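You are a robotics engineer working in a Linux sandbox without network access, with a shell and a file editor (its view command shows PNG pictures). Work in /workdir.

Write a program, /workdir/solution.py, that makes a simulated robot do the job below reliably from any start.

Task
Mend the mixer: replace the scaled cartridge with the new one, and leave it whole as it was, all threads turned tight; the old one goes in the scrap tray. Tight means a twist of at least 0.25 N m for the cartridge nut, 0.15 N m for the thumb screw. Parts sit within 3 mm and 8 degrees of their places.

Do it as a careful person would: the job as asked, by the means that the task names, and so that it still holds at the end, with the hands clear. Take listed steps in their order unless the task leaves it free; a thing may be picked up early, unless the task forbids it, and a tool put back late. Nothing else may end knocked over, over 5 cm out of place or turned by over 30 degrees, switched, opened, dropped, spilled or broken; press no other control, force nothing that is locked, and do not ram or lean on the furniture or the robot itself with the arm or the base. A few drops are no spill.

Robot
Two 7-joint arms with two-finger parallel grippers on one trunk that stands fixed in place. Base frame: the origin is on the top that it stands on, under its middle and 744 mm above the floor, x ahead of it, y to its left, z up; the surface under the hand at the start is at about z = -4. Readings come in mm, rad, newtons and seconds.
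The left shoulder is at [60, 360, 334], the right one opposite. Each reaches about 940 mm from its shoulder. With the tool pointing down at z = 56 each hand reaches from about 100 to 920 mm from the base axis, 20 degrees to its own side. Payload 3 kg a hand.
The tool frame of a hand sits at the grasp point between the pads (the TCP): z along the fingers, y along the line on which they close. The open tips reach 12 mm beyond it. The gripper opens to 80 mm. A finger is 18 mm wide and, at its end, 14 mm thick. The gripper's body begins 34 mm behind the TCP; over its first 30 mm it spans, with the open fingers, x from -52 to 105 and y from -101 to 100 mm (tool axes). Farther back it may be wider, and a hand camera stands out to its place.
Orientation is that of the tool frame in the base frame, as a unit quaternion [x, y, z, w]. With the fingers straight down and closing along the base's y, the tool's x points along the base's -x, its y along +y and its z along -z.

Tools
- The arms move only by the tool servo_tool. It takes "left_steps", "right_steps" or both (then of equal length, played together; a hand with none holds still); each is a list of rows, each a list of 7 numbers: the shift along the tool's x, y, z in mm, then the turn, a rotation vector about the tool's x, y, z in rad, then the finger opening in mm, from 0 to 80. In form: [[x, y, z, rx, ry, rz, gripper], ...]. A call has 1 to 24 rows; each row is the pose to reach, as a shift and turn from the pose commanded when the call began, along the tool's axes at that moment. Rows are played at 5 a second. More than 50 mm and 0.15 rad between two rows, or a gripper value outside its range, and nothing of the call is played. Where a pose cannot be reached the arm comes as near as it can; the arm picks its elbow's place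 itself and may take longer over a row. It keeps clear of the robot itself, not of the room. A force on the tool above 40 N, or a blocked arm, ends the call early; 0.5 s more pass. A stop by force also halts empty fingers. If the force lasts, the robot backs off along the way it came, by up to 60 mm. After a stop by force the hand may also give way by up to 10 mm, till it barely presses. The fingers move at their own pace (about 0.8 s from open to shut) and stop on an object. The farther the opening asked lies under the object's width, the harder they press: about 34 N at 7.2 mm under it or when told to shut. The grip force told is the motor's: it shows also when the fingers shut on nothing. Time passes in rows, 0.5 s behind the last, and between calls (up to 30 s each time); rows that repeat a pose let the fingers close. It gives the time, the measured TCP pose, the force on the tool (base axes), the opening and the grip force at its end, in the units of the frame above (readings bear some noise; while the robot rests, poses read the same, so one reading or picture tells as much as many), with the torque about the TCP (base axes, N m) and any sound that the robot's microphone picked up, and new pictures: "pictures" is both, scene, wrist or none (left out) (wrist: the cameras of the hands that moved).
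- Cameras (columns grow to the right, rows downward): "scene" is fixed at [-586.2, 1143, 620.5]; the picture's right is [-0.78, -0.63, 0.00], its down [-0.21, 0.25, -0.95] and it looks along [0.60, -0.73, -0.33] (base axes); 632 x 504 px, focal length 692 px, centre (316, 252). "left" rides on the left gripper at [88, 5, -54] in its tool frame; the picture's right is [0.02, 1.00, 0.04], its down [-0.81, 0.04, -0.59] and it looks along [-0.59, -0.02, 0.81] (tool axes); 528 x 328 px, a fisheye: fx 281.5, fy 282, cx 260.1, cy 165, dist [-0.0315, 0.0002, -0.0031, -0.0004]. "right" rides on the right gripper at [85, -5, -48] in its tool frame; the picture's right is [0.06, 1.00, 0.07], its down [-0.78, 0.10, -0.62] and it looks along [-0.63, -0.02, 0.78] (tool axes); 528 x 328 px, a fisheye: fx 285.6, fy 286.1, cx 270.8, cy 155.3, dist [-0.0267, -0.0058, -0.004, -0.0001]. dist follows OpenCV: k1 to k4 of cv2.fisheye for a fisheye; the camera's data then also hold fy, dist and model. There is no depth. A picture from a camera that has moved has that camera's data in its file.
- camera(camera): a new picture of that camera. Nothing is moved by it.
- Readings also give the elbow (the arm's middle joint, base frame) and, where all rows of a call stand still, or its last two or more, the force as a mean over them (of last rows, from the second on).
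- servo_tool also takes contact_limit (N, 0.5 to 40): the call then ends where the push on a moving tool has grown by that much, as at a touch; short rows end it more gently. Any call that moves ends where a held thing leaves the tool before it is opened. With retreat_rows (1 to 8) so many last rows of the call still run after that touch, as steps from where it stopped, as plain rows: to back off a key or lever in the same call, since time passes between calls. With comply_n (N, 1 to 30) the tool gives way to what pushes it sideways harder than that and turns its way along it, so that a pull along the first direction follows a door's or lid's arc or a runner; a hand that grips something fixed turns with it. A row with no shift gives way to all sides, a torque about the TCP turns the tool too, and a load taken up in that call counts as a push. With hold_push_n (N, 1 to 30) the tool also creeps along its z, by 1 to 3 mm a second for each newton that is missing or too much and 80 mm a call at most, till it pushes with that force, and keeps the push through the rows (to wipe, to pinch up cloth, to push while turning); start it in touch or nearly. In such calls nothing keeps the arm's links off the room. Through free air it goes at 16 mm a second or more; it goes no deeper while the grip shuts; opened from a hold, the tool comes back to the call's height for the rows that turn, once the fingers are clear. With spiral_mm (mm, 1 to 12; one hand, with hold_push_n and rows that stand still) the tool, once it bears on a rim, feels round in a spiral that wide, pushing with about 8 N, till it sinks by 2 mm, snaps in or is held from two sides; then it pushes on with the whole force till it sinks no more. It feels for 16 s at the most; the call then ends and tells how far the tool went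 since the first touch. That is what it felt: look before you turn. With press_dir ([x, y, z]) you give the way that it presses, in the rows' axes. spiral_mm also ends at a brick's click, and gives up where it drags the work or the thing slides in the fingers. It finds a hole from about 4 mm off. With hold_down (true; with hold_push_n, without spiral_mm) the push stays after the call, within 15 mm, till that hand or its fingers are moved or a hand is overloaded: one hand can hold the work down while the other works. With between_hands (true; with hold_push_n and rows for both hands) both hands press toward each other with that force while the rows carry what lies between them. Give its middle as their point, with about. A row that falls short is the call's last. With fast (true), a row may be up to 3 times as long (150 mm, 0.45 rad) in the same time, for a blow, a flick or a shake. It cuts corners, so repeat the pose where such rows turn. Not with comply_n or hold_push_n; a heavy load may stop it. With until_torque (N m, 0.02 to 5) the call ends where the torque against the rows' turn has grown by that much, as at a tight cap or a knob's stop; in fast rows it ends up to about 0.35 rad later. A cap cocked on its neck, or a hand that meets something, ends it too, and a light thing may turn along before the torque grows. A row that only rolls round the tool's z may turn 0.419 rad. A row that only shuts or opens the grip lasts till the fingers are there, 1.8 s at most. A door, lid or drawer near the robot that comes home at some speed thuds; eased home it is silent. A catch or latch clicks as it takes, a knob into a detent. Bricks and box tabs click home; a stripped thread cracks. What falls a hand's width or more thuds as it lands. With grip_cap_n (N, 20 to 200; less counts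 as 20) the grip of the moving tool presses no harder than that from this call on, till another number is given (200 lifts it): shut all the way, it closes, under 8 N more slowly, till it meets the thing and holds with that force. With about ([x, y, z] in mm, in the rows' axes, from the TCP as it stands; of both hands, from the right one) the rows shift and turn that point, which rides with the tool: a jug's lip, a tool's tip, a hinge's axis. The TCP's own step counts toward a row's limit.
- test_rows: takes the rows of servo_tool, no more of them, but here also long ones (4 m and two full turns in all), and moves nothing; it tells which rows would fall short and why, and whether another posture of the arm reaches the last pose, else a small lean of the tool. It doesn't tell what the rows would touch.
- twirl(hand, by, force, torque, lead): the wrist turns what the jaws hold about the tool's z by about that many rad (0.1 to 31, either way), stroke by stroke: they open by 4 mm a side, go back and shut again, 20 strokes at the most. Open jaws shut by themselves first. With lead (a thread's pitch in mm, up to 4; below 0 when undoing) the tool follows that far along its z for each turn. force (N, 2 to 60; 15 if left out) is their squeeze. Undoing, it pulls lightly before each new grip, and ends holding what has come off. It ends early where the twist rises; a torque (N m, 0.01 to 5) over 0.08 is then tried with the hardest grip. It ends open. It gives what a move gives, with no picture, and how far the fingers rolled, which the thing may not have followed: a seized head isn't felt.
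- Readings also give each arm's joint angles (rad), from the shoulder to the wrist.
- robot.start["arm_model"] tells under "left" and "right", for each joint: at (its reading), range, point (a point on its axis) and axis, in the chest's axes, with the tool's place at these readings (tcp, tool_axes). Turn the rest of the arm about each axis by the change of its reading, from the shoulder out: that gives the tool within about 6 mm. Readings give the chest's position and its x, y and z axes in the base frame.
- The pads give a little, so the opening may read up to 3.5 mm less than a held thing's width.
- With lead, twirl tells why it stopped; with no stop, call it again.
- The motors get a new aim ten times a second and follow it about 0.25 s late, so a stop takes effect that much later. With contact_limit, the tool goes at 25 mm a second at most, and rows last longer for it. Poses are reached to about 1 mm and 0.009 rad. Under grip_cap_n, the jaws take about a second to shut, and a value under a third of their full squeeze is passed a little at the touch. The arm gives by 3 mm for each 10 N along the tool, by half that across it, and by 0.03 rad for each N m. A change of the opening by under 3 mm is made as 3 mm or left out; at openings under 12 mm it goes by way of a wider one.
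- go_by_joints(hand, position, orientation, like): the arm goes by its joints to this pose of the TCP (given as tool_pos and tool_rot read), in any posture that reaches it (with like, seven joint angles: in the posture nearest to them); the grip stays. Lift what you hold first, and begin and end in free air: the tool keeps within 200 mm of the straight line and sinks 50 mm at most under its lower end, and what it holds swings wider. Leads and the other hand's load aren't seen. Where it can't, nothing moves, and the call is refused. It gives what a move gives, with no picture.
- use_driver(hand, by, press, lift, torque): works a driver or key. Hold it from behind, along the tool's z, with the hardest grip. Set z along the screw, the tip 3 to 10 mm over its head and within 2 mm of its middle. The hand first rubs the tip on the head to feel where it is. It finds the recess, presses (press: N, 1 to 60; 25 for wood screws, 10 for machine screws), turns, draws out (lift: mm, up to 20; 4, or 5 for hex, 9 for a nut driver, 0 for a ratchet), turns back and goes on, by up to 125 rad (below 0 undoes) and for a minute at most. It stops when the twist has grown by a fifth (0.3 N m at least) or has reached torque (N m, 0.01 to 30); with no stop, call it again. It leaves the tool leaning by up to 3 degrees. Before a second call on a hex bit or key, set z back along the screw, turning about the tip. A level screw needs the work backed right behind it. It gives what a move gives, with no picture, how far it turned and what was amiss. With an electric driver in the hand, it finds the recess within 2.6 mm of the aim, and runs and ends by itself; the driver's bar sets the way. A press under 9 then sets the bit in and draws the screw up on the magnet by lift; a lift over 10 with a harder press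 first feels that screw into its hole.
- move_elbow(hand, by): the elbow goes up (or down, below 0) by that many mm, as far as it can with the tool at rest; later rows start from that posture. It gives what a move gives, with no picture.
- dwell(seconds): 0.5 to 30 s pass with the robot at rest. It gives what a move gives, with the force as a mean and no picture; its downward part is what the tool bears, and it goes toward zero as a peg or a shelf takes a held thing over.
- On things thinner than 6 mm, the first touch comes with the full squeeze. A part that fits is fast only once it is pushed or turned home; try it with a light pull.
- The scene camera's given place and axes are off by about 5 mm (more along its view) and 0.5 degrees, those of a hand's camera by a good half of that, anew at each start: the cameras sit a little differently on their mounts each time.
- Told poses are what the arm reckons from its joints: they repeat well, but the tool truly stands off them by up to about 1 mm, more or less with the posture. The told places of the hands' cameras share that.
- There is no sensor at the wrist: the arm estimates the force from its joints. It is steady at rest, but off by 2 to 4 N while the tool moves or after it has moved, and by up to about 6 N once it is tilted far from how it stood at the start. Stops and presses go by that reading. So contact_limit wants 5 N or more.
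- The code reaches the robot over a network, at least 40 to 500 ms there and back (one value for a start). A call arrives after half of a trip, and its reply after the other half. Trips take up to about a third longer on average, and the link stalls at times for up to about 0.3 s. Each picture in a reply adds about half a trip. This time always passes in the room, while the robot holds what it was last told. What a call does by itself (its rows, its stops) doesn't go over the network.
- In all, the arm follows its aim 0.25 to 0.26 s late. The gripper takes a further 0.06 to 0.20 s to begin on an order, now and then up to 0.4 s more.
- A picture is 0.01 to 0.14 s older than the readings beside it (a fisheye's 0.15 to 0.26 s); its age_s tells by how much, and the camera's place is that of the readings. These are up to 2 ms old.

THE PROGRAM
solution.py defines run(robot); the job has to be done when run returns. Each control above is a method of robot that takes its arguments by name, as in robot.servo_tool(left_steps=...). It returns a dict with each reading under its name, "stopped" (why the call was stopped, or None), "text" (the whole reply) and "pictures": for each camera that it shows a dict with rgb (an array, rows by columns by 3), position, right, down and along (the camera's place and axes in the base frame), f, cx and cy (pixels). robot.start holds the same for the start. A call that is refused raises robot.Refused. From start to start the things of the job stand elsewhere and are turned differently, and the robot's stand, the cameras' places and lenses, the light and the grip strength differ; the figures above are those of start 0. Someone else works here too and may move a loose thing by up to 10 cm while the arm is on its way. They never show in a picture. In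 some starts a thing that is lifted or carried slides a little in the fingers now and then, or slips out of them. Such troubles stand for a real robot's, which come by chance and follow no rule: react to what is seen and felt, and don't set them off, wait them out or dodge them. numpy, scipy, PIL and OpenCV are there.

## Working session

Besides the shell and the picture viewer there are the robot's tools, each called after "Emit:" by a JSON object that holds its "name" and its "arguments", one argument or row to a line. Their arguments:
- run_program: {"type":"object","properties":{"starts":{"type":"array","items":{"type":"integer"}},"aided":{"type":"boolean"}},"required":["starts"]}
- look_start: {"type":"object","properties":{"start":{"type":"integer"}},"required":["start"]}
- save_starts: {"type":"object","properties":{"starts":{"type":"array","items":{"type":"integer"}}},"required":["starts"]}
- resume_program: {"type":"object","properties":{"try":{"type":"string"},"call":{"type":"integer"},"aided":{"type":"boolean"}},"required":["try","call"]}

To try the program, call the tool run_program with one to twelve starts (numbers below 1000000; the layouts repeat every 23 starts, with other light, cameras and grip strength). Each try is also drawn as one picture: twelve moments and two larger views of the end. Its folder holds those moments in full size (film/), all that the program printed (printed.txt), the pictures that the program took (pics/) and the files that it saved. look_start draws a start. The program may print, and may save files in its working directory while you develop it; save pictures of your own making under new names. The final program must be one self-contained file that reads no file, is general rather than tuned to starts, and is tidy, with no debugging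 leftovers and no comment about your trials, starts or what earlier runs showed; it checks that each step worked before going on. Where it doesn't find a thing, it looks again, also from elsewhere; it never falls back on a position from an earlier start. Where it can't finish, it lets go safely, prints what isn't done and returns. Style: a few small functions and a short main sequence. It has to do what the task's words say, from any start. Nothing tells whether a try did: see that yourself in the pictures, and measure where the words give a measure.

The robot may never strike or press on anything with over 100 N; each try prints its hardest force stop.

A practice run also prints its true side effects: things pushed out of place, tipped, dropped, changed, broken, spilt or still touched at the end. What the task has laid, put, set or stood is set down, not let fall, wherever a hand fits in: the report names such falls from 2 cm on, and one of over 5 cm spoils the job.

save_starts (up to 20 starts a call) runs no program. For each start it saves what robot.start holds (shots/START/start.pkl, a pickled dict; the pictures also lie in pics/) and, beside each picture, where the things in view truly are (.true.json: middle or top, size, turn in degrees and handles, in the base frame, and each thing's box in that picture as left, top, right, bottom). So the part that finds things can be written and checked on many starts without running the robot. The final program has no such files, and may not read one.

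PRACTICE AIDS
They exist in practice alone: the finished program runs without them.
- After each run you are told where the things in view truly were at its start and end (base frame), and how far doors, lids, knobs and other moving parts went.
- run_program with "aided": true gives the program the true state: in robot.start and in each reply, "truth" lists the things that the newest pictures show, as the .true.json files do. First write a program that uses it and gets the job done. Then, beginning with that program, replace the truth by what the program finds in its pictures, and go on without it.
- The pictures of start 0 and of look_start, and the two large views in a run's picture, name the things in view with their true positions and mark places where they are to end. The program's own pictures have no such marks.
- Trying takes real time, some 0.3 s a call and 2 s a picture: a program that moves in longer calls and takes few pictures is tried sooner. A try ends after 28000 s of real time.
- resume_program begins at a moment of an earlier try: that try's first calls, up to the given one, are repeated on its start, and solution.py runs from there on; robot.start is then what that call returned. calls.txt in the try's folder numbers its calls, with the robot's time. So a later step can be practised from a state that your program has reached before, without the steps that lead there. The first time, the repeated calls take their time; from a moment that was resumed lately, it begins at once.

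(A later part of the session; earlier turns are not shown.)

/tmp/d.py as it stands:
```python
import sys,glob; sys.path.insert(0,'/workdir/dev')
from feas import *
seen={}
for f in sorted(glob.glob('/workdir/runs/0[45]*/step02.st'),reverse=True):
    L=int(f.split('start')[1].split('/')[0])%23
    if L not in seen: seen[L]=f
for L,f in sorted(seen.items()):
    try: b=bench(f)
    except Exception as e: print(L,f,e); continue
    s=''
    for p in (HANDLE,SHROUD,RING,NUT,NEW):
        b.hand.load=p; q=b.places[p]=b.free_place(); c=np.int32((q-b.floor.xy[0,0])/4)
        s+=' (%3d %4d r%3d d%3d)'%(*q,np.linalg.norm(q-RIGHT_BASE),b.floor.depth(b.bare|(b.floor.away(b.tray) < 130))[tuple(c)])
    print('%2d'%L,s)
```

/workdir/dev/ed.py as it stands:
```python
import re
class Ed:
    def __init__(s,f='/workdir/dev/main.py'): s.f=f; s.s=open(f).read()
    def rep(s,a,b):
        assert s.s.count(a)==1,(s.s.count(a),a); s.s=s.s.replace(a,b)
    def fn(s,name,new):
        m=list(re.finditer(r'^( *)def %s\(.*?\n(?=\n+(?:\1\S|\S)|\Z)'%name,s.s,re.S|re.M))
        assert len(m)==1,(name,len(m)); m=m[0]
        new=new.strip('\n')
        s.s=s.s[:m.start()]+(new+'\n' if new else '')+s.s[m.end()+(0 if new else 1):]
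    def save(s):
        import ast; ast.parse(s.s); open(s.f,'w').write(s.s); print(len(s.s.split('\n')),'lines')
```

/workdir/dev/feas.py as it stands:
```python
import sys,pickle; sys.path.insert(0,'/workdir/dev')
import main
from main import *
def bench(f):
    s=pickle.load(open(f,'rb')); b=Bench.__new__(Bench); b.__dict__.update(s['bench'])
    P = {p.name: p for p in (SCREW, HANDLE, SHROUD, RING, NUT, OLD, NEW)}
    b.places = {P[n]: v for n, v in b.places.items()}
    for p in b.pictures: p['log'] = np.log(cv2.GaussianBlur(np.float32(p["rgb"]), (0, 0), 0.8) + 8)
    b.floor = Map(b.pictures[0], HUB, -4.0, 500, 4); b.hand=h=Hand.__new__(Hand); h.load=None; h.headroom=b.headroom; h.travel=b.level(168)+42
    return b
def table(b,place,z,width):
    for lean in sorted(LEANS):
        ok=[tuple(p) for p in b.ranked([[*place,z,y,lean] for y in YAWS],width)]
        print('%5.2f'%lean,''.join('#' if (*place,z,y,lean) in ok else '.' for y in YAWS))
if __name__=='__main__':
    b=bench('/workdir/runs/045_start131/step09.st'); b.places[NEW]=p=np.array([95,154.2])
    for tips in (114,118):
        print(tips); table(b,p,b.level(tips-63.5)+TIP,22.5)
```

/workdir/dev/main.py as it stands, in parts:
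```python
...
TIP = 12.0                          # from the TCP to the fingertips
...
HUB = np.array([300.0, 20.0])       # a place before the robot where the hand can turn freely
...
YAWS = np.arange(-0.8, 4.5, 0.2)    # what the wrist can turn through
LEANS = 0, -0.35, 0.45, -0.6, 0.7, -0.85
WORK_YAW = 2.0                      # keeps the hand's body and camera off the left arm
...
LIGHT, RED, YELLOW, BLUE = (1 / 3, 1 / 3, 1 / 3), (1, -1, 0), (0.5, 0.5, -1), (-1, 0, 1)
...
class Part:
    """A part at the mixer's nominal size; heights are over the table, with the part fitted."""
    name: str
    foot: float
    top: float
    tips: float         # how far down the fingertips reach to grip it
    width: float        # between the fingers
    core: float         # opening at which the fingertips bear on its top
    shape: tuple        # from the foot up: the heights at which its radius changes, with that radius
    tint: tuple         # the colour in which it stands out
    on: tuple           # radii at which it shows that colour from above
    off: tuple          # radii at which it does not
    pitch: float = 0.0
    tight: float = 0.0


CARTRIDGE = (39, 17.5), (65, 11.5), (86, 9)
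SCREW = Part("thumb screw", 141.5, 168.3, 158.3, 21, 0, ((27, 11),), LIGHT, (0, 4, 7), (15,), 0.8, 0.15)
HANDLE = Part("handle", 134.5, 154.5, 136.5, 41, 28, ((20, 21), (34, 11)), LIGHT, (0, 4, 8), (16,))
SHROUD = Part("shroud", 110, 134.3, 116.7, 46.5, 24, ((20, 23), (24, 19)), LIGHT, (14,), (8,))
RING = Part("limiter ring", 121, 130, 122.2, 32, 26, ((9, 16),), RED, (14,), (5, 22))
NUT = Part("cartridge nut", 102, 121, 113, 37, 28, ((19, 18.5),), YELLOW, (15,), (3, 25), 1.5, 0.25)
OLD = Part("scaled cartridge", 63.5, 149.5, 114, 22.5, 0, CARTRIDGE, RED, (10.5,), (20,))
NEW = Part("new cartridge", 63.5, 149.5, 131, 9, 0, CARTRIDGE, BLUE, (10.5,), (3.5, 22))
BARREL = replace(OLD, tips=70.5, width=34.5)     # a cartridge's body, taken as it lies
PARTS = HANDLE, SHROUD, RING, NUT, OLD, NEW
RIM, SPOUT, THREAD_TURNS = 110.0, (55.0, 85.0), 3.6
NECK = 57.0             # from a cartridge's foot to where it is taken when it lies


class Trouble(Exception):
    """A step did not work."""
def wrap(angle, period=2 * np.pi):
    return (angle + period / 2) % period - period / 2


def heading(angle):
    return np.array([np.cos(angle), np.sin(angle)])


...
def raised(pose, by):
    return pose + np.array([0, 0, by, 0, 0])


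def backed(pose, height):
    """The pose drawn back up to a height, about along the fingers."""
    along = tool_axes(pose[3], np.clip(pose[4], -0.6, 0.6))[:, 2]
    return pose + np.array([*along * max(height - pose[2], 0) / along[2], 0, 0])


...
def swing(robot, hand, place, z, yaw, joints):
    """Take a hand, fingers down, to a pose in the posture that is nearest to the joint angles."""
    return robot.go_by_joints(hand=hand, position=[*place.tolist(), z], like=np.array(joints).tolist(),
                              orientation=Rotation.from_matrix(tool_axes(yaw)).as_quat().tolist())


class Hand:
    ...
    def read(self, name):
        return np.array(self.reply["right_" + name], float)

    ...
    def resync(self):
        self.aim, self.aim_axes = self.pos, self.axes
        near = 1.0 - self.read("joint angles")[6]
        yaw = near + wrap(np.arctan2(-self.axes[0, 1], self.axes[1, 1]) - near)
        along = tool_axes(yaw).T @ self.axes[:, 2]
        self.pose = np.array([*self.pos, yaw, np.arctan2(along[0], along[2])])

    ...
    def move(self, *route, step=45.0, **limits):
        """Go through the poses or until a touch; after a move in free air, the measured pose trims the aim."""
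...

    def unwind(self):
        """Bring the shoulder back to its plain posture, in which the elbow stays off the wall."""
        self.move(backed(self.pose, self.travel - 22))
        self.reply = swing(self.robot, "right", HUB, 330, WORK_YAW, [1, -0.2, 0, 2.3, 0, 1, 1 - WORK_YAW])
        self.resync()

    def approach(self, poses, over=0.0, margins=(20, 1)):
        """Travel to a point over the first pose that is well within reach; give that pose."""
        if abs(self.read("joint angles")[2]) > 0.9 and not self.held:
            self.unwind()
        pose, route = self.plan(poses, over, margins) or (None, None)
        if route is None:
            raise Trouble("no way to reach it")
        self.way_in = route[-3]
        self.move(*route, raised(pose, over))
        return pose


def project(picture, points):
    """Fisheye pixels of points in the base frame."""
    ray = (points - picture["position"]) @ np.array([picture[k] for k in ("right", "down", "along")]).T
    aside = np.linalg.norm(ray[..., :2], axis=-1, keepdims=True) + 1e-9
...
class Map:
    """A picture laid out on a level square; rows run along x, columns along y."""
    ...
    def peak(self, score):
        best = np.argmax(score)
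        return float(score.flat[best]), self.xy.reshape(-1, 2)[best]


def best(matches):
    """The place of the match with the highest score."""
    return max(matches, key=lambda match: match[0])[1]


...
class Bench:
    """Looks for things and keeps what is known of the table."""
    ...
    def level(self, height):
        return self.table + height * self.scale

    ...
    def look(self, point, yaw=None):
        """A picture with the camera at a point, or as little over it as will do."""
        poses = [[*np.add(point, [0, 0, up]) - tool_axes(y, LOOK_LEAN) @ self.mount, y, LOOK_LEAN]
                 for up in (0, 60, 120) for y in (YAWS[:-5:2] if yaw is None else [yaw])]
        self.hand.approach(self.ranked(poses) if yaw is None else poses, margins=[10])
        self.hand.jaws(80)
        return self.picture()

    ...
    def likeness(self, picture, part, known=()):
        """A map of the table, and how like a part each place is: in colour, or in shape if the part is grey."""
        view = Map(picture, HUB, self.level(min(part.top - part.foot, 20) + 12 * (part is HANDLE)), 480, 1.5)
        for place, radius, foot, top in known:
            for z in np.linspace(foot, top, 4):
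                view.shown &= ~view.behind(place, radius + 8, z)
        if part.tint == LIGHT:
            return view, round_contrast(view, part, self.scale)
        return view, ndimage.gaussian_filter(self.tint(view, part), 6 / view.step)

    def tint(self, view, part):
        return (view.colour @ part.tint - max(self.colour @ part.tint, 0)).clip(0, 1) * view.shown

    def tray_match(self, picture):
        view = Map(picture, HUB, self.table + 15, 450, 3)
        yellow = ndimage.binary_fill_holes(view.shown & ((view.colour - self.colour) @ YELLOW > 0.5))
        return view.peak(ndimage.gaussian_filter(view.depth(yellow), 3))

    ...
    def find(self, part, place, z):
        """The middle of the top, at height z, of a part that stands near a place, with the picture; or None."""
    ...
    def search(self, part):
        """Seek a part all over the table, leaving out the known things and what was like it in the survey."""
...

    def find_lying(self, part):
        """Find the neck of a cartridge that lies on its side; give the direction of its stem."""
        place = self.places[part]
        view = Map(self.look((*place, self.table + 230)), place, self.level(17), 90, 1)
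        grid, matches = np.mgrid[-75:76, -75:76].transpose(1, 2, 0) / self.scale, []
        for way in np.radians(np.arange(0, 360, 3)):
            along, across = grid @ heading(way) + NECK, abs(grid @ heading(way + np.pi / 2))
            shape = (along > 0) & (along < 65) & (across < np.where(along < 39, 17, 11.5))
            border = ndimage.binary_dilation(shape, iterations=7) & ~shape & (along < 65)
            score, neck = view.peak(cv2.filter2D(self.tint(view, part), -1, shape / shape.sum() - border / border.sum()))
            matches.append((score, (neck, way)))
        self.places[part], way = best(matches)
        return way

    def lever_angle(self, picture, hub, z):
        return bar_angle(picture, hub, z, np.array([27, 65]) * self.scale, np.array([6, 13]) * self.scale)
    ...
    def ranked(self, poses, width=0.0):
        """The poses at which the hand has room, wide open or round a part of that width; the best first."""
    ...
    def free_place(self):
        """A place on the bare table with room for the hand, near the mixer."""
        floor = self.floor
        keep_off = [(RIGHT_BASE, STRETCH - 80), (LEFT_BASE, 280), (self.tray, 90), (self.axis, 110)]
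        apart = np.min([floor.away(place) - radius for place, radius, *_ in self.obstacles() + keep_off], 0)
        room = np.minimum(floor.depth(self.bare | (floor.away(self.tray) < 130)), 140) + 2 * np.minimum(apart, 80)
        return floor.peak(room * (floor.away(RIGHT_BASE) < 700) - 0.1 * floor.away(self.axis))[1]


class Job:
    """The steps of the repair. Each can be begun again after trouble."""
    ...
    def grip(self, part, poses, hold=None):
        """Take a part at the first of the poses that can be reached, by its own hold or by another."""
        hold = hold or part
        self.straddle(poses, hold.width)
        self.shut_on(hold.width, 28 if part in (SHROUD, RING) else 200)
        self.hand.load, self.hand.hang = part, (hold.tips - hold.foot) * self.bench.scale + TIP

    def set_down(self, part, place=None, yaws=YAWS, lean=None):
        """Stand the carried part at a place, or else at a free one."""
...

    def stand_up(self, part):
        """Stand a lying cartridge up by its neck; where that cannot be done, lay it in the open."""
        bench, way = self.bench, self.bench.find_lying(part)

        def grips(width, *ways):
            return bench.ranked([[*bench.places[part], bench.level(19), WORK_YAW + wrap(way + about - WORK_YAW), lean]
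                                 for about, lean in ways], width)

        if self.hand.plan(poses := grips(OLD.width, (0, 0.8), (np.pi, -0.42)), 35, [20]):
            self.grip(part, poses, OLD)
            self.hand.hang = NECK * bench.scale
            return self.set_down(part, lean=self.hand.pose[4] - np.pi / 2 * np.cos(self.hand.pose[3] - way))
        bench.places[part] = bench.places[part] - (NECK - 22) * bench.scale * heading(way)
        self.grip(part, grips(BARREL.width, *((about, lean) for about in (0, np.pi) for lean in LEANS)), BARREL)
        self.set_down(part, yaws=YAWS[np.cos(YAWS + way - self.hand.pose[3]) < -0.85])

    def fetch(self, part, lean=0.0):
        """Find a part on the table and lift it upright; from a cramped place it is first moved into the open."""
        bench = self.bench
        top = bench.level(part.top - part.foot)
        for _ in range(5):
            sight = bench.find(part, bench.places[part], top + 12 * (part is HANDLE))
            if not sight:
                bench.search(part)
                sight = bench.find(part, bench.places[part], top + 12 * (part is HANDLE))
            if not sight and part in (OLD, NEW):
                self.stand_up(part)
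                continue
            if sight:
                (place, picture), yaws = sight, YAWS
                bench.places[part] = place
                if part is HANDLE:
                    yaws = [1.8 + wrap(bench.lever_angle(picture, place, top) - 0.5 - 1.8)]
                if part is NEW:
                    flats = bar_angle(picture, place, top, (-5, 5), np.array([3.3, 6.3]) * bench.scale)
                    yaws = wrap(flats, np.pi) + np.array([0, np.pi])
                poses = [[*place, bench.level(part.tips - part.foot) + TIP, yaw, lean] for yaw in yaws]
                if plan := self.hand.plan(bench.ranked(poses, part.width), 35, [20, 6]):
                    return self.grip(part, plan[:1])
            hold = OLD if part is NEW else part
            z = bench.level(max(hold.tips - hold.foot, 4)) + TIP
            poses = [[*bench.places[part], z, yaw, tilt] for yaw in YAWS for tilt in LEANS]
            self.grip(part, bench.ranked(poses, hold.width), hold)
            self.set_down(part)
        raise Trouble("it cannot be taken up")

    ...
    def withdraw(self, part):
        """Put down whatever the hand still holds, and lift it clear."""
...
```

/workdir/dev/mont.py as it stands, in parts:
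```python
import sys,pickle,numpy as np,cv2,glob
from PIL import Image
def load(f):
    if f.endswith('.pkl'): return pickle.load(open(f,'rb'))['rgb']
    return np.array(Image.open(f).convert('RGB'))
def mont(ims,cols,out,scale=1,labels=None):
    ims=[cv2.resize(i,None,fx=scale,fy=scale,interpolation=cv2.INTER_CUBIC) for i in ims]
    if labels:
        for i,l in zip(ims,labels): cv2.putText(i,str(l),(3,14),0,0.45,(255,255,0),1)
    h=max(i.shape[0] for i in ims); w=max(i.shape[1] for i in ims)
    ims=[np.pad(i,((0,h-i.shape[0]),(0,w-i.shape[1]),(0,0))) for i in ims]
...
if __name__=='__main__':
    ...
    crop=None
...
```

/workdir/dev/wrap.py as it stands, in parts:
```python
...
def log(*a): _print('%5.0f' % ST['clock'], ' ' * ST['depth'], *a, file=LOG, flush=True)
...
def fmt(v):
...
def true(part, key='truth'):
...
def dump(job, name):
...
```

View /workdir/dev/m.png

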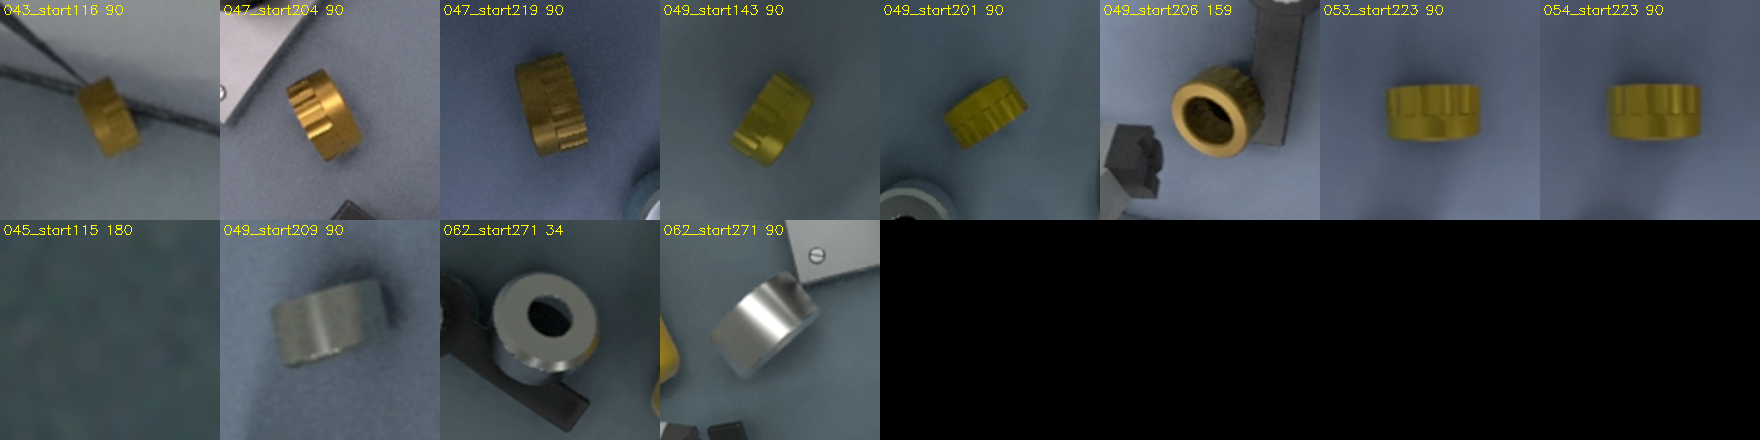

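```bash
cd /workdir/dev && cp main.py main_v7.py && python - <<'E'
from ed import Ed
e=Ed()
e.fn('unwind','''
    def unwind(self):
        """Bring the arm back to its plain posture, in which it is free to move and the elbow stays off the wall."""
        with suppress(Trouble):
            self.move(backed(self.pose, self.travel - 22))
        self.reply = swing(self.robot, "right", HUB, 330, WORK_YAW, [1, -0.2, 0, 2.3, 0, 1, 1 - WORK_YAW])
        self.resync()
''')
e.fn('approach','''
    def approach(self, poses, over=0.0, margins=(20, 1)):
        """Travel to a point over the first pose that is well within reach; give that pose."""
        wound = np.any(abs(self.read("joint angles")[[2, 4]]) > [0.9, 1.8])
        plan = (self.held or not wound) and self.plan(poses, over, margins)
        if len(poses) and not (plan or self.held):
            self.unwind()
            plan = self.plan(poses, over, margins)
        if not plan:
            raise Trouble("no way to reach it")
        pose, route = plan
        self.way_in = route[-3]
        self.move(*route, raised(pose, over))
        return pose
''')
e.rep("NECK = 57.0             # from a cartridge's foot to where it is taken when it lies\n","")
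e.rep('''    tight: float = 0.0

''','''    tight: float = 0.0

    @property
    def height(self):
        return self.top - self.foot

''')
e.s=e.s.replace("part.top - part.foot","part.height")
e.fn('tint','''
    def tint(self, view, part):
        """By how much each place has the part's colour; a grey part is a little less blue than the table."""
        if part.tint == LIGHT:
            return (0.3 - abs((view.colour - self.colour) @ BLUE + 0.3)).clip(0) * view.shown
        return (view.colour @ part.tint - max(self.colour @ part.tint, 0)).clip(0, 1) * view.shown
''')
e.fn('find_lying','''
    def find_lying(self, part):
        """Find the place two thirds up a part that lies on its side; give the direction of its top."""
        place, steps = self.places[part], part.shape[:2]
        view = Map(self.look((*place, self.level(150 + part.height))), place, self.level(steps[0][1]), 90, 1)
        grid, matches = np.mgrid[-75:76, -75:76].transpose(1, 2, 0) / self.scale, []
        for way in np.radians(np.arange(0, 360, 3)):
            along, across = grid @ heading(way) + 2 / 3 * part.height, abs(grid @ heading(way + np.pi / 2))
            shape = np.any([(along > 0) & (along < top) & (across < radius) for top, radius in steps], 0)
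            border = ndimage.binary_dilation(shape, iterations=7) & ~shape & (along < 65)
            score, hold = view.peak(cv2.filter2D(self.tint(view, part), -1, shape / shape.sum() - border / border.sum()))
            matches.append((score, (hold, way)))
        self.places[part], way = best(matches)
        return way
''')
e.fn('stand_up','''
    def stand_up(self, part):
        """Stand a lying part up by leaning the hand; where that cannot be done, lay it in the open."""
        hand, bench, way = self.hand, self.bench, self.bench.find_lying(part)
        radius, waist = part.shape[0][1], 2 / 3 * part.height
        hold, swing_by = (OLD, np.pi / 2) if part in (OLD, NEW) else (part, 1.22)

        def grips(width, *ways):
            place = *bench.places[part], bench.level(radius + 1.5)
            return bench.ranked([[*place, WORK_YAW + wrap(way + by - WORK_YAW), lean] for by, lean in ways], width)

        if hand.plan(poses := grips(hold.width, (0, 0.8), (np.pi, -0.42)), 35, [20]):
            self.grip(part, poses, hold)
            hand.hang = bench.scale * heading(swing_by) @ [radius, waist]
            return self.set_down(part, lean=hand.pose[4] - swing_by * np.cos(hand.pose[3] - way))
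        bench.places[part] = bench.places[part] - max(waist - 22, 3) * bench.scale * heading(way)
        hold = replace(part, tips=part.foot + radius + 1.5 - TIP, width=2 * radius)
        self.grip(part, grips(hold.width, *((by, lean) for by in (0, np.pi) for lean in LEANS)), hold)
        self.set_down(part, yaws=YAWS[np.cos(YAWS + way - hand.pose[3]) < -0.85])
''')
e.rep("BARREL = replace(OLD, tips=70.5, width=34.5)     # a cartridge's body, taken as it lies\n","")
e.rep("if not sight and part in (OLD, NEW):","if not sight and part not in (HANDLE, RING):")
e.rep('''(self.tray, 90), (self.axis, 110)]
''','''(self.tray, 90), (self.axis, 110)]
        keep_off += [(place + (place - self.axis) / 2, -25) for place in self.places.values()]
''')
e.save()
E
python /tmp/d.py | sed 's/ r[0-9]*//g' | head -23
cat > x8.py <<'E'

import time
_rng = np.random.default_rng(int(time.time() * 1e6) % 2 ** 31)
def tipx(job, _):
    hand, b = job.hand, job.bench
    for part in (SHROUD, NUT):
        ST['part'] = part
        for k in range(4):
            ST['tag'] = 'tip'
            b.look((*b.places[part], b.table + 230)); t = true(part); log('STATE', k, part.name, t['centre'], t['tilt'], t['yaw'], 'p%d' % ST['n'])
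            b.places[part] = place = np.array(t['centre'][:2])
            if abs(t['tilt'] - 90) < 20:
                for j in range(3):
                    ST['tag'] = 'lie%s' % part.name[-3:]
                    b.look((*place + _rng.uniform(-12, 12, 2), b.level(150 + part.height)), _rng.uniform(0.5, 3.5)); dump(job, 'lie%03d.st' % ST['n']); log('LIE', ST['n'], part.name, 'way', WAY, t['centre'])
                if k == 1:
                    try: b.search(part)
                    except Trouble: pass
                b.places[part] = place + heading(WAY) * part.height / 6 * (1 if k == 3 else -1)
                way = WAY + np.pi * (k != 3)
            else:
                if k: ST['tag'] = 'inv%s' % part.name[-3:]; b.find(part, place, b.level(part.height))
                way = np.pi + _rng.uniform(-0.5, 0.5)
            b.find_lying = lambda part: way
            _sd = job.set_down
            def sd(part, **kw):
                ST['g'] = hand.pose[3]; _sd(part, **kw); log('SET', fmt(hand.pose), list(kw))
            job.set_down = sd; job.stand_up(part); del job.set_down
            WAY = way + hand.pose[3] - ST['g'] + np.pi * (t['tilt'] < 45)
tipx.__name__ = 'scrap'
Job.scrap = tipx
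def tell(*a): pass
def boom(*a): raise KeyError
LAST = 8
_rec = Job.recover
def recover(job, part):
    if ST['k'] == 8: raise KeyError
    _rec(job, part)
Job.recover = recover
E
cd .. && cat dev/main.py dev/wrap.py dev/x8.py > solution.py
```

```text
850 lines
 0  (328   72 d140) (332  -32 d197) (428   92 d140) (436  -28 d156) (368 -128 d217)
 1  (356   56 d141) (336  -44 d160) (440  -28 d172) (372 -144 d225) (452 -200 d139)
 2  (368   28 d140) (332  -68 d140) (436  -52 d173) (408 -200 d148) (508   32 d116)
 3  (380   24 d140) (352  -76 d140) (396 -172 d149) (480   44 d120) (448  -52 d129)
 4  (348  144 d140) (360   40 d185) (348  -64 d249) (472  160 d138) (464   56 d152)
 5  (324   40 d141) (308  -64 d198) (428   44 d142) (412  -80 d180) (452 -172 d144)
 6  (356   12 d140) (364  -92 d217) (452  -16 d137) (468 -112 d149) (400 -192 d201)
 7  (352    8 d141) (336  -96 d168) (444  -88 d147) (476   12 d136) (416 -240 d136)
 8  (332  -16 d141) (352 -116 d221) (436  -36 d141) (404 -200 d143) (444 -120 d136)
 9  (368   32 d140) (372  -68 d178) (476  -52 d160) (392 -168 d239) (504   44 d132)
10  (372 -136 d141) (424 -244 d167) (332  124 d116) (504 -168 d114) (376  -36 d 82)
11  (344  112 d140) (376   16 d212) (444  140 d142) (364  -88 d256) (480   28 d140)
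12  (348  -56 d141) (448  -80 d144) (404 -196 d184) (432 -288 d134) (348 -140 d206)
13  (364  -28 d140) (364 -128 d157) (464  -96 d164) (492    4 d140) (420 -232 d194)
14  (320   44 d140) (280  -48 d142) (384  -36 d183) (452   48 d136) (392 -168 d142)
15  (388   44 d142) (368  -56 d160) (472  -44 d164) (384 -160 d232) (484 -188 d152)
16  (368   36 d140) (332  -64 d140) (436  -44 d164) (408 -200 d151) (468   64 d130)
17  (372    0 d140) (340  -96 d140) (444  -80 d181) (420 -228 d162) (512   -4 d128)
18  (328   -4 d139) (344 -104 d217) (452  -44 d141) (440 -140 d139) (432 -284 d123)
19  (352   36 d141) (308  -56 d150) (412  -56 d180) (404 -192 d152) (496   12 d113)
20  (344  136 d140) (396  224 d141) (348   32 d177) (444   52 d172) (368  -64 d252)
21  (328   96 d140) (324   -4 d174) (424   12 d176) (344 -104 d244) (424  124 d128)
22  (364  120 d139) (316   28 d144) (428  204 d140) (420   32 d186) (328  -76 d236)
```

Emit:
{"name": "run_program", "arguments": {
  "starts": [257,264,271,273],
  "aided": true
}}

```text
start 257: the program ran to its end; ended at 437 s after 336 calls; force stops 0; side effects: none; picture: runs/063_start257/film.png
truly, at the start (base frame, mm): new cartridge middle [210.0, 326.0, 35.0], turned -53.0 degrees; mixer handle middle [115.0, 209.0, 139.0], turned -85.0 degrees; tap shroud middle [149.0, 212.0, 116.0], turned -85.0 degrees; thumb screw middle [149.0, 212.0, 150.0], turned 82.0 degrees; scrap top [188.0, 10.0, -5.0], turned -92.0 degrees; leaflet middle [433.0, 516.0, 123.0], turned -78.0 degrees; screw rest middle [137.0, 461.0, 1.0], turned 123.0 degrees
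truly, at the end (base frame, mm): new cartridge middle [210.0, 326.0, 35.0], turned -53.0 degrees; limiter ring middle [348.0, -64.0, -4.0], turned -85.0 degrees; mixer handle middle [314.0, 142.0, 1.0], turned -85.0 degrees; cartridge nut middle [464.0, 56.0, 1.0], turned 177.0 degrees; tap shroud middle [352.0, 47.0, 15.0], turned -146.0 degrees; thumb screw middle [349.0, 145.0, 10.0], turned 55.0 degrees; scaled cartridge middle [149.0, 212.0, 100.0], turned -85.0 degrees; scrap top [188.0, 10.0, -5.0], turned -92.0 degrees; scrap tray middle [188.0, 10.0, 7.0], turned -92.0 degrees; leaflet middle [433.0, 516.0, 123.0], turned -78.0 degrees; screw rest middle [137.0, 461.0, 1.0], turned 123.0 degrees

start 264: the program ran to its end; ended at 465 s after 369 calls; force stops 0; side effects: none; picture: runs/063_start264/film.png
truly, at the start (base frame, mm): new cartridge middle [338.0, 270.0, 33.0], turned -133.0 degrees; mixer handle middle [116.0, 191.0, 132.0], turned -84.0 degrees; tap shroud middle [149.0, 194.0, 110.0], turned -84.0 degrees; scrap top [207.0, -19.0, -5.0], turned -103.0 degrees; leaflet middle [387.0, 569.0, 135.0], turned -79.0 degrees
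truly, at the end (base frame, mm): new cartridge middle [338.0, 270.0, 33.0], turned -133.0 degrees; limiter ring middle [440.0, 141.0, -5.0], turned -83.0 degrees; mixer handle middle [311.0, 105.0, 1.0], turned -84.0 degrees; cartridge nut middle [360.0, -96.0, 0.0], turned 48.0 degrees; tap shroud middle [368.0, 7.0, 14.0], turned -139.0 degrees; thumb screw middle [344.0, 109.0, 9.0], turned -54.0 degrees; scaled cartridge middle [149.0, 194.0, 95.0], turned -84.0 degrees; scrap top [207.0, -19.0, -5.0], turned -103.0 degrees; scrap tray middle [207.0, -19.0, 5.0], turned -103.0 degrees

start 271: the program ran to its end; ended at 576 s after 352 calls; force stops 0; side effects: none; picture: runs/063_start271/film.png
truly, at the start (base frame, mm): new cartridge middle [287.0, 307.0, 32.0], turned 17.0 degrees; mixer handle middle [136.0, 147.0, 131.0], turned -100.0 degrees; tap shroud middle [168.0, 141.0, 108.0], turned -100.0 degrees; thumb screw middle [168.0, 141.0, 140.0], turned 60.0 degrees; scrap top [162.0, -74.0, -6.0], turned -85.0 degrees; leaflet middle [517.0, 324.0, 127.0], turned -94.0 degrees; screw rest middle [246.0, 452.0, 0.0], turned -149.0 degrees
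truly, at the end (base frame, mm):

start 273: the program ran to its end; ended at 523 s after 339 calls; force stops 0; side effects: none; picture: runs/063_start273/film.png
truly, at the start (base frame, mm): new cartridge middle [244.0, 287.0, 40.0], turned -7.0 degrees; mixer handle middle [113.0, 187.0, 139.0], turned -86.0 degrees; tap shroud middle [146.0, 190.0, 117.0], turned -86.0 degrees; thumb screw middle [146.0, 190.0, 149.0], turned -167.0 degrees; scrap top [190.0, -47.0, 2.0], turned -95.0 degrees; leaflet middle [334.0, 594.0, 123.0], turned -88.0 degrees
truly, at the end (base frame, mm):
```

```bash
cd /workdir && for d in runs/063_*; do echo == $d; grep -hE "STATE|TROUBLE|SET|Error|leant" $d/log.txt | sed 's/  */ /g' | cut -c1-110; done
```

```text
== runs/063_start257
 388 STATE 0 shroud [360.0, 40.0, 3.0] 0 -59.0 p7
 423 SET [360.2 39.8 69.9 2.20 -0.42] ['lean']
 431 STATE 1 shroud [352.0, 47.0, 15.0] 90 -146.0 p8
AttributeError: Can't get local object 'tipx.<locals>.<lambda>'
== runs/063_start264
 371 STATE 0 shroud [372.0, 8.0, 3.0] 0 -61.0 p7
 404 SET [371.7 7.6 70.7 2.20 -0.42] ['lean']
 412 STATE 1 shroud [388.0, -33.0, 3.0] 180 174.0 p8
 449 SET [372.0 8.3 69.7 2.21 -0.42] ['lean']
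 457 STATE 2 shroud [368.0, 7.0, 14.0] 90 -139.0 p11
AttributeError: Can't get local object 'tipx.<locals>.<lambda>'
== runs/063_start271
 426 STATE 0 shroud [348.0, -108.0, 2.0] 0 -100.0 p8
 464 SET [347.8 -108.2 69.6 2.20 -0.42] ['lean']
 474 STATE 1 shroud [389.0, -134.0, 2.0] 180 -117.0 p9
 519 SET [348.1 -108.2 64.8 0.40 0.00] ['yaws']
 529 STATE 2 shroud [345.0, -109.0, 2.0] 180 -122.0 p13
 567 SET [347.9 -108.3 64.3 2.60 -0.00] ['yaws']
 b.look((*b.places[part], b.table + 230)); t = true(part); log('STATE', k, part.name, t['centre'], t['tilt'], 
TypeError: 'NoneType' object is not subscriptable
== runs/063_start273
 388 STATE 0 shroud [391.0, 213.0, 9.0] 0 -86.0 p7
 436 SET [392.3 212.1 77.8 4.20 0.81] ['lean']
 450 STATE 1 shroud [371.0, 175.0, 9.0] 180 156.0 p8
 509 SET [392.1 211.9 76.4 4.20 0.80] ['lean']
 b.look((*b.places[part], b.table + 230)); t = true(part); log('STATE', k, part.name, t['centre'], t['tilt'], 
TypeError: 'NoneType' object is not subscriptable
```

```bash
cd /workdir && python dev/mont.py 3 1 $(ls runs/063_start271/p*.pkl | tail -3) $(ls runs/063_start273/p*.pkl | tail -3); tail -32 runs/063_start273/log.txt | head -14 | cut -c1-150
```

```text
  396      RAISE [209.0, -202.1, 578.0] -> [190.9, -194.9, 584.1] [0.695, 0.469, 0.539]
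  414     RAISE [262.9, -171.3, 506.2] -> [245.9, -159.1, 511.9] [0.737, 0.747, 0.302]
  417     RAISE [269.8, -166.9, 492.9] -> [212.8, -130.0, 509.1] [0.955, 0.752, 0.099]
  432    lower -> 7.29 
  436   SET [392.3 212.1 77.8 4.20 0.81] ['lean']
  436   unwind 
  450  STATE 1 shroud [371.0, 175.0, 9.0] 180 156.0 p8
  450  find shroud, [371.0 175.0], 21.67
  461    TRUE [371.0, 175.0, 9.0] yaw 156.0 tilt 180 err None
  461  stand_up shroud
  489     RAISE [263.1, -169.0, 505.0] -> [251.1, -161.0, 508.9] [0.696, 0.764, 0.368]
  500     RAISE [256.9, -164.0, 506.1] -> [256.9, -164.0, 506.1] [0.695, 0.77, 0.304]
  505    lower -> 5.89 
  509   SET [392.1 211.9 76.4 4.20 0.80] ['lean']
```

View /workdir/dev/m.png

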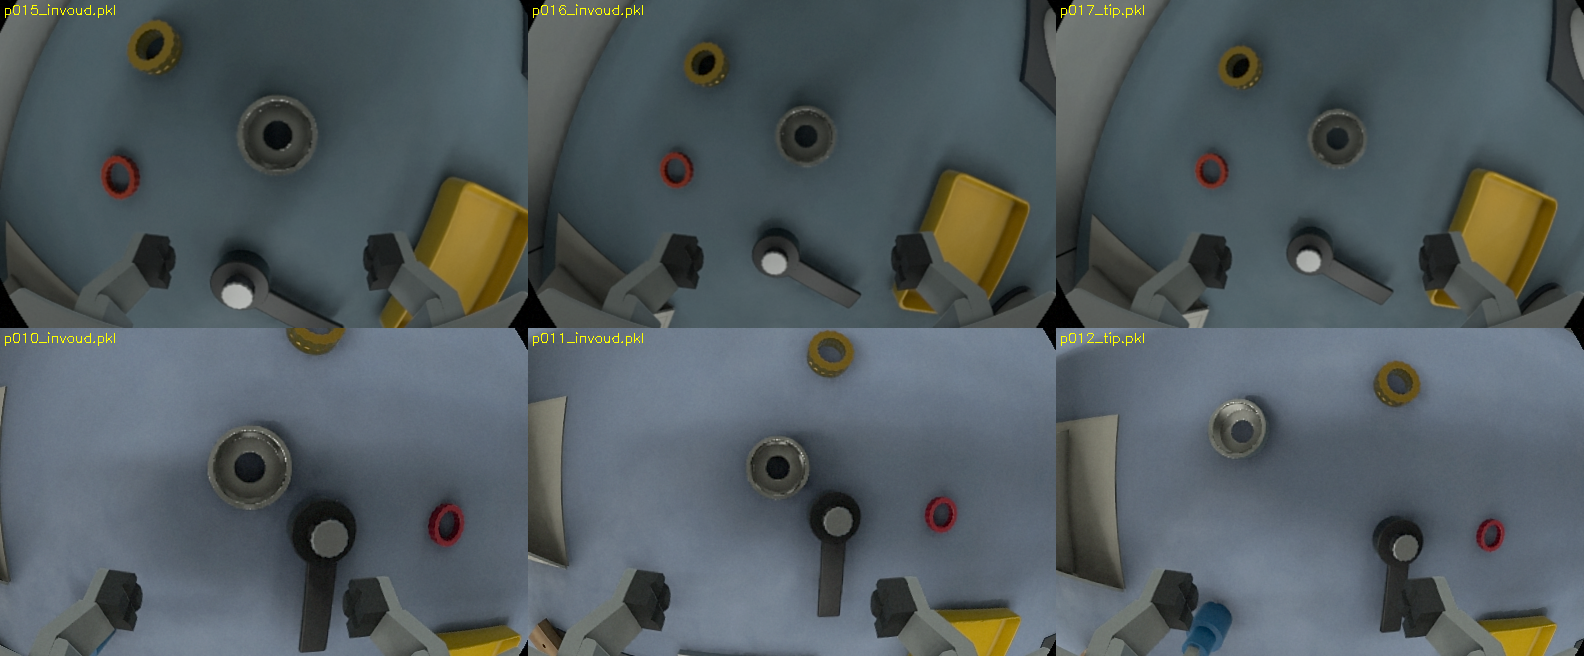

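```bash
cd /workdir/dev && cat > x8.py <<'E'

import time
_rng = np.random.default_rng(int(time.time() * 1e6) % 2 ** 31)
_fl = Bench.find_lying
def find_lying(b, part):
    ST['tag'] = 'lie%s' % part.name[-3:]; way = _fl(b, part); dump(ST['job'], 'lie%03d.st' % ST['n']); t = true(part) or {}
    log('LIE', ST['n'], part.name.split()[-1], 'way %.2f' % wrap(ST['way']), 'err %.2f' % wrap(way - ST['way']), fmt(b.places[part]), t.get('centre'), t.get('tilt'))
    if np.cos(way - ST['way']) < 0: way += np.pi; b.places[part] = b.places[part] + heading(way) * part.height / 3
    ST['way'] = way
    return way
Bench.find_lying = find_lying
def tipx(job, _):
    hand, b = job.hand, job.bench
    for part in (NUT, SHROUD):
      ST['part'] = part
      try:
        for k in range(3):
            job.grip(part, b.ranked([[*b.places[part], b.level(24), y, 0.97] for y in YAWS], part.width))
            hand.hang = part.width / 2 * b.scale + 1
            job.set_down(part, yaws=_rng.choice(YAWS, 14), lean=-0.45); ST['way'] = hand.pose[3] + np.pi
            if k == 0:
                place = b.places[part]
                with suppress(Trouble): b.search(part)
                b.places[part] = place
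            for j in range(2):
                job.stand_up(part); ST['tag'] = 'up'
                sight = b.find(part, b.places[part], b.level(part.height)); log('STATE', k, part.name, bool(sight), fmt(hand.pose))
                if sight: break
                ST['way'] = np.pi
            if not sight: break
            b.places[part] = sight[0]
      except Trouble: job.withdraw(part)
tipx.__name__ = 'scrap'
Job.scrap = tipx
def tell(*a): pass
LAST = 8
E
cd .. && cat dev/main.py dev/wrap.py dev/x8.py > solution.py
```

```text
(no output)
```

Emit:
{"name": "run_program", "arguments": {
  "starts": [257,264,271,273,239,238],
  "aided": true
}}

```text
start 257: the program ran to its end; ended at 1006 s after 784 calls; force stops 0; side effects: none; picture: runs/064_start257/film.png
truly, at the start (base frame, mm): new cartridge middle [210.0, 326.0, 35.0], turned -53.0 degrees; mixer handle middle [115.0, 209.0, 139.0], turned -85.0 degrees; tap shroud middle [149.0, 212.0, 116.0], turned -85.0 degrees; thumb screw middle [149.0, 212.0, 150.0], turned 82.0 degrees; scrap top [188.0, 10.0, -5.0], turned -92.0 degrees; leaflet middle [433.0, 516.0, 123.0], turned -78.0 degrees; screw rest middle [137.0, 461.0, 1.0], turned 123.0 degrees
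truly, at the end (base frame, mm): new cartridge middle [210.0, 326.0, 35.0], turned -53.0 degrees; limiter ring middle [347.0, -64.0, -4.0], turned -86.0 degrees; mixer handle middle [315.0, 142.0, 1.0], turned -86.0 degrees; cartridge nut middle [435.0, 60.0, 1.0], turned 162.0 degrees; tap shroud middle [313.0, 74.0, 3.0], turned 4.0 degrees; thumb screw middle [349.0, 144.0, 10.0], turned -70.0 degrees; scrap top [188.0, 10.0, -5.0], turned -92.0 degrees; scrap tray middle [188.0, 10.0, 7.0], turned -92.0 degrees; screw rest middle [137.0, 461.0, 1.0], turned 123.0 degrees; leaflet middle [433.0, 516.0, 123.0], turned -78.0 degrees

start 264: the program ran to its end; ended at 895 s after 715 calls; force stops 0; side effects: none; picture: runs/064_start264/film.png
truly, at the start (base frame, mm): new cartridge middle [338.0, 270.0, 33.0], turned -133.0 degrees; mixer handle middle [116.0, 191.0, 132.0], turned -84.0 degrees; tap shroud middle [149.0, 194.0, 110.0], turned -84.0 degrees; scrap top [207.0, -19.0, -5.0], turned -103.0 degrees; leaflet middle [387.0, 569.0, 135.0], turned -79.0 degrees
truly, at the end (base frame, mm): new cartridge middle [338.0, 270.0, 33.0], turned -133.0 degrees; limiter ring middle [440.0, 139.0, -5.0], turned -84.0 degrees; mixer handle middle [312.0, 105.0, 1.0], turned -84.0 degrees; cartridge nut middle [359.0, -96.0, 0.0], turned 88.0 degrees; tap shroud middle [380.0, 4.0, 3.0], turned 160.0 degrees; thumb screw middle [344.0, 108.0, 9.0], turned -54.0 degrees; scaled cartridge middle [149.0, 194.0, 95.0], turned -84.0 degrees; scrap top [207.0, -19.0, -5.0], turned -103.0 degrees; scrap tray middle [207.0, -19.0, 5.0], turned -103.0 degrees

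start 271: the program ran to its end; ended at 1110 s after 678 calls; force stops 1, the hardest at 40 N; side effects: none; picture: runs/064_start271/film.png
truly, at the start (base frame, mm): new cartridge middle [287.0, 307.0, 32.0], turned 17.0 degrees; mixer handle middle [136.0, 147.0, 131.0], turned -100.0 degrees; tap shroud middle [168.0, 141.0, 108.0], turned -100.0 degrees; thumb screw middle [168.0, 141.0, 140.0], turned 60.0 degrees; scrap top [162.0, -74.0, -6.0], turned -85.0 degrees; leaflet middle [517.0, 324.0, 127.0], turned -94.0 degrees; screw rest middle [246.0, 452.0, 0.0], turned -149.0 degrees
truly, at the end (base frame, mm): new cartridge middle [287.0, 307.0, 32.0], turned 17.0 degrees; limiter ring middle [439.0, -36.0, -5.0], turned -100.0 degrees; mixer handle middle [297.0, -2.0, 0.0], turned -100.0 degrees; cartridge nut middle [428.0, -157.0, -1.0], turned -88.0 degrees; tap shroud middle [355.0, -114.0, 2.0], turned 14.0 degrees; thumb screw middle [329.0, -7.0, 9.0], turned -93.0 degrees; scaled cartridge middle [168.0, 142.0, 94.0], turned -100.0 degrees; scrap top [162.0, -74.0, -6.0], turned -85.0 degrees; scrap tray middle [162.0, -74.0, 5.0], turned -85.0 degrees; leaflet middle [517.0, 324.0, 127.0], turned -94.0 degrees

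start 273: the program ran to its end; ended at 1044 s after 768 calls; force stops 0; side effects: none; picture: runs/064_start273/film.png
truly, at the start (base frame, mm): new cartridge middle [244.0, 287.0, 40.0], turned -7.0 degrees; mixer handle middle [113.0, 187.0, 139.0], turned -86.0 degrees; tap shroud middle [146.0, 190.0, 117.0], turned -86.0 degrees; thumb screw middle [146.0, 190.0, 149.0], turned -167.0 degrees; scrap top [190.0, -47.0, 2.0], turned -95.0 degrees; leaflet middle [334.0, 594.0, 123.0], turned -88.0 degrees
truly, at the end (base frame, mm): new cartridge middle [244.0, 287.0, 40.0], turned -7.0 degrees; limiter ring middle [348.0, 28.0, 2.0], turned -63.0 degrees; mixer handle middle [303.0, 125.0, 7.0], turned -86.0 degrees; cartridge nut middle [471.0, 140.0, 7.0], turned 93.0 degrees; tap shroud middle [399.0, 226.0, 9.0], turned -63.0 degrees; thumb screw middle [336.0, 127.0, 16.0], turned 40.0 degrees; scrap top [190.0, -47.0, 2.0], turned -95.0 degrees; scrap tray middle [190.0, -47.0, 13.0], turned -95.0 degrees; screw rest middle [133.0, 458.0, 7.0], turned 44.0 degrees; leaflet middle [334.0, 594.0, 123.0], turned -88.0 degrees

start 239: the program ran to its end; ended at 700 s after 466 calls; force stops 1, the hardest at 40 N; side effects: none; picture: runs/064_start239/film.png
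truly, at the start (base frame, mm): new cartridge middle [149.0, 230.0, 36.0], turned -137.0 degrees; mixer handle middle [141.0, 92.0, 131.0], turned -90.0 degrees; tap shroud middle [173.0, 92.0, 110.0], turned -90.0 degrees; thumb screw middle [173.0, 92.0, 142.0], turned 39.0 degrees; scrap top [203.0, -118.0, -1.0], turned -103.0 degrees; leaflet middle [420.0, 367.0, 117.0], turned -109.0 degrees; screw rest middle [207.0, 318.0, 19.0], turned 164.0 degrees
truly, at the end (base frame, mm): new cartridge middle [149.0, 230.0, 36.0], turned -137.0 degrees; limiter ring middle [476.0, -51.0, -1.0], turned -91.0 degrees; mixer handle middle [333.0, 29.0, 4.0], turned -90.0 degrees; cartridge nut middle [390.0, -163.0, 4.0], turned 146.0 degrees; tap shroud middle [369.0, -62.0, 6.0], turned -79.0 degrees; thumb screw middle [365.0, 29.0, 13.0], turned 137.0 degrees; scaled cartridge middle [173.0, 92.0, 96.0], turned -90.0 degrees; scrap top [203.0, -118.0, -1.0], turned -103.0 degrees; scrap tray middle [203.0, -118.0, 10.0], turned -103.0 degrees; screw rest middle [207.0, 318.0, 19.0], turned 164.0 degrees; leaflet middle [420.0, 368.0, 117.0], turned -109.0 degrees

start 238: the program ran to its end; ended at 734 s after 561 calls; force stops 0; side effects: none; picture: runs/064_start238/film.png
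truly, at the start (base frame, mm): new cartridge middle [219.0, 264.0, 40.0], turned -146.0 degrees; mixer handle middle [137.0, 132.0, 137.0], turned -102.0 degrees; tap shroud middle [168.0, 125.0, 115.0], turned -102.0 degrees; thumb screw middle [168.0, 125.0, 147.0], turned -147.0 degrees; scrap top [157.0, -104.0, 3.0], turned -89.0 degrees; leaflet middle [489.0, 303.0, 125.0], turned -106.0 degrees; screw rest middle [205.0, 411.0, 23.0], turned -103.0 degrees
truly, at the end (base frame, mm): new cartridge middle [219.0, 264.0, 40.0], turned -146.0 degrees; limiter ring middle [432.0, -28.0, 4.0], turned -102.0 degrees; mixer handle middle [300.0, -5.0, 9.0], turned -102.0 degrees; cartridge nut middle [413.0, -173.0, 8.0], turned -61.0 degrees; tap shroud middle [351.0, -116.0, 11.0], turned -124.0 degrees; thumb screw middle [331.0, -12.0, 17.0], turned -50.0 degrees; scaled cartridge middle [168.0, 125.0, 101.0], turned -102.0 degrees; scrap top [157.0, -104.0, 3.0], turned -89.0 degrees; scrap tray middle [157.0, -104.0, 13.0], turned -89.0 degrees; leaflet middle [495.0, 311.0, 125.0], turned -105.0 degrees
```

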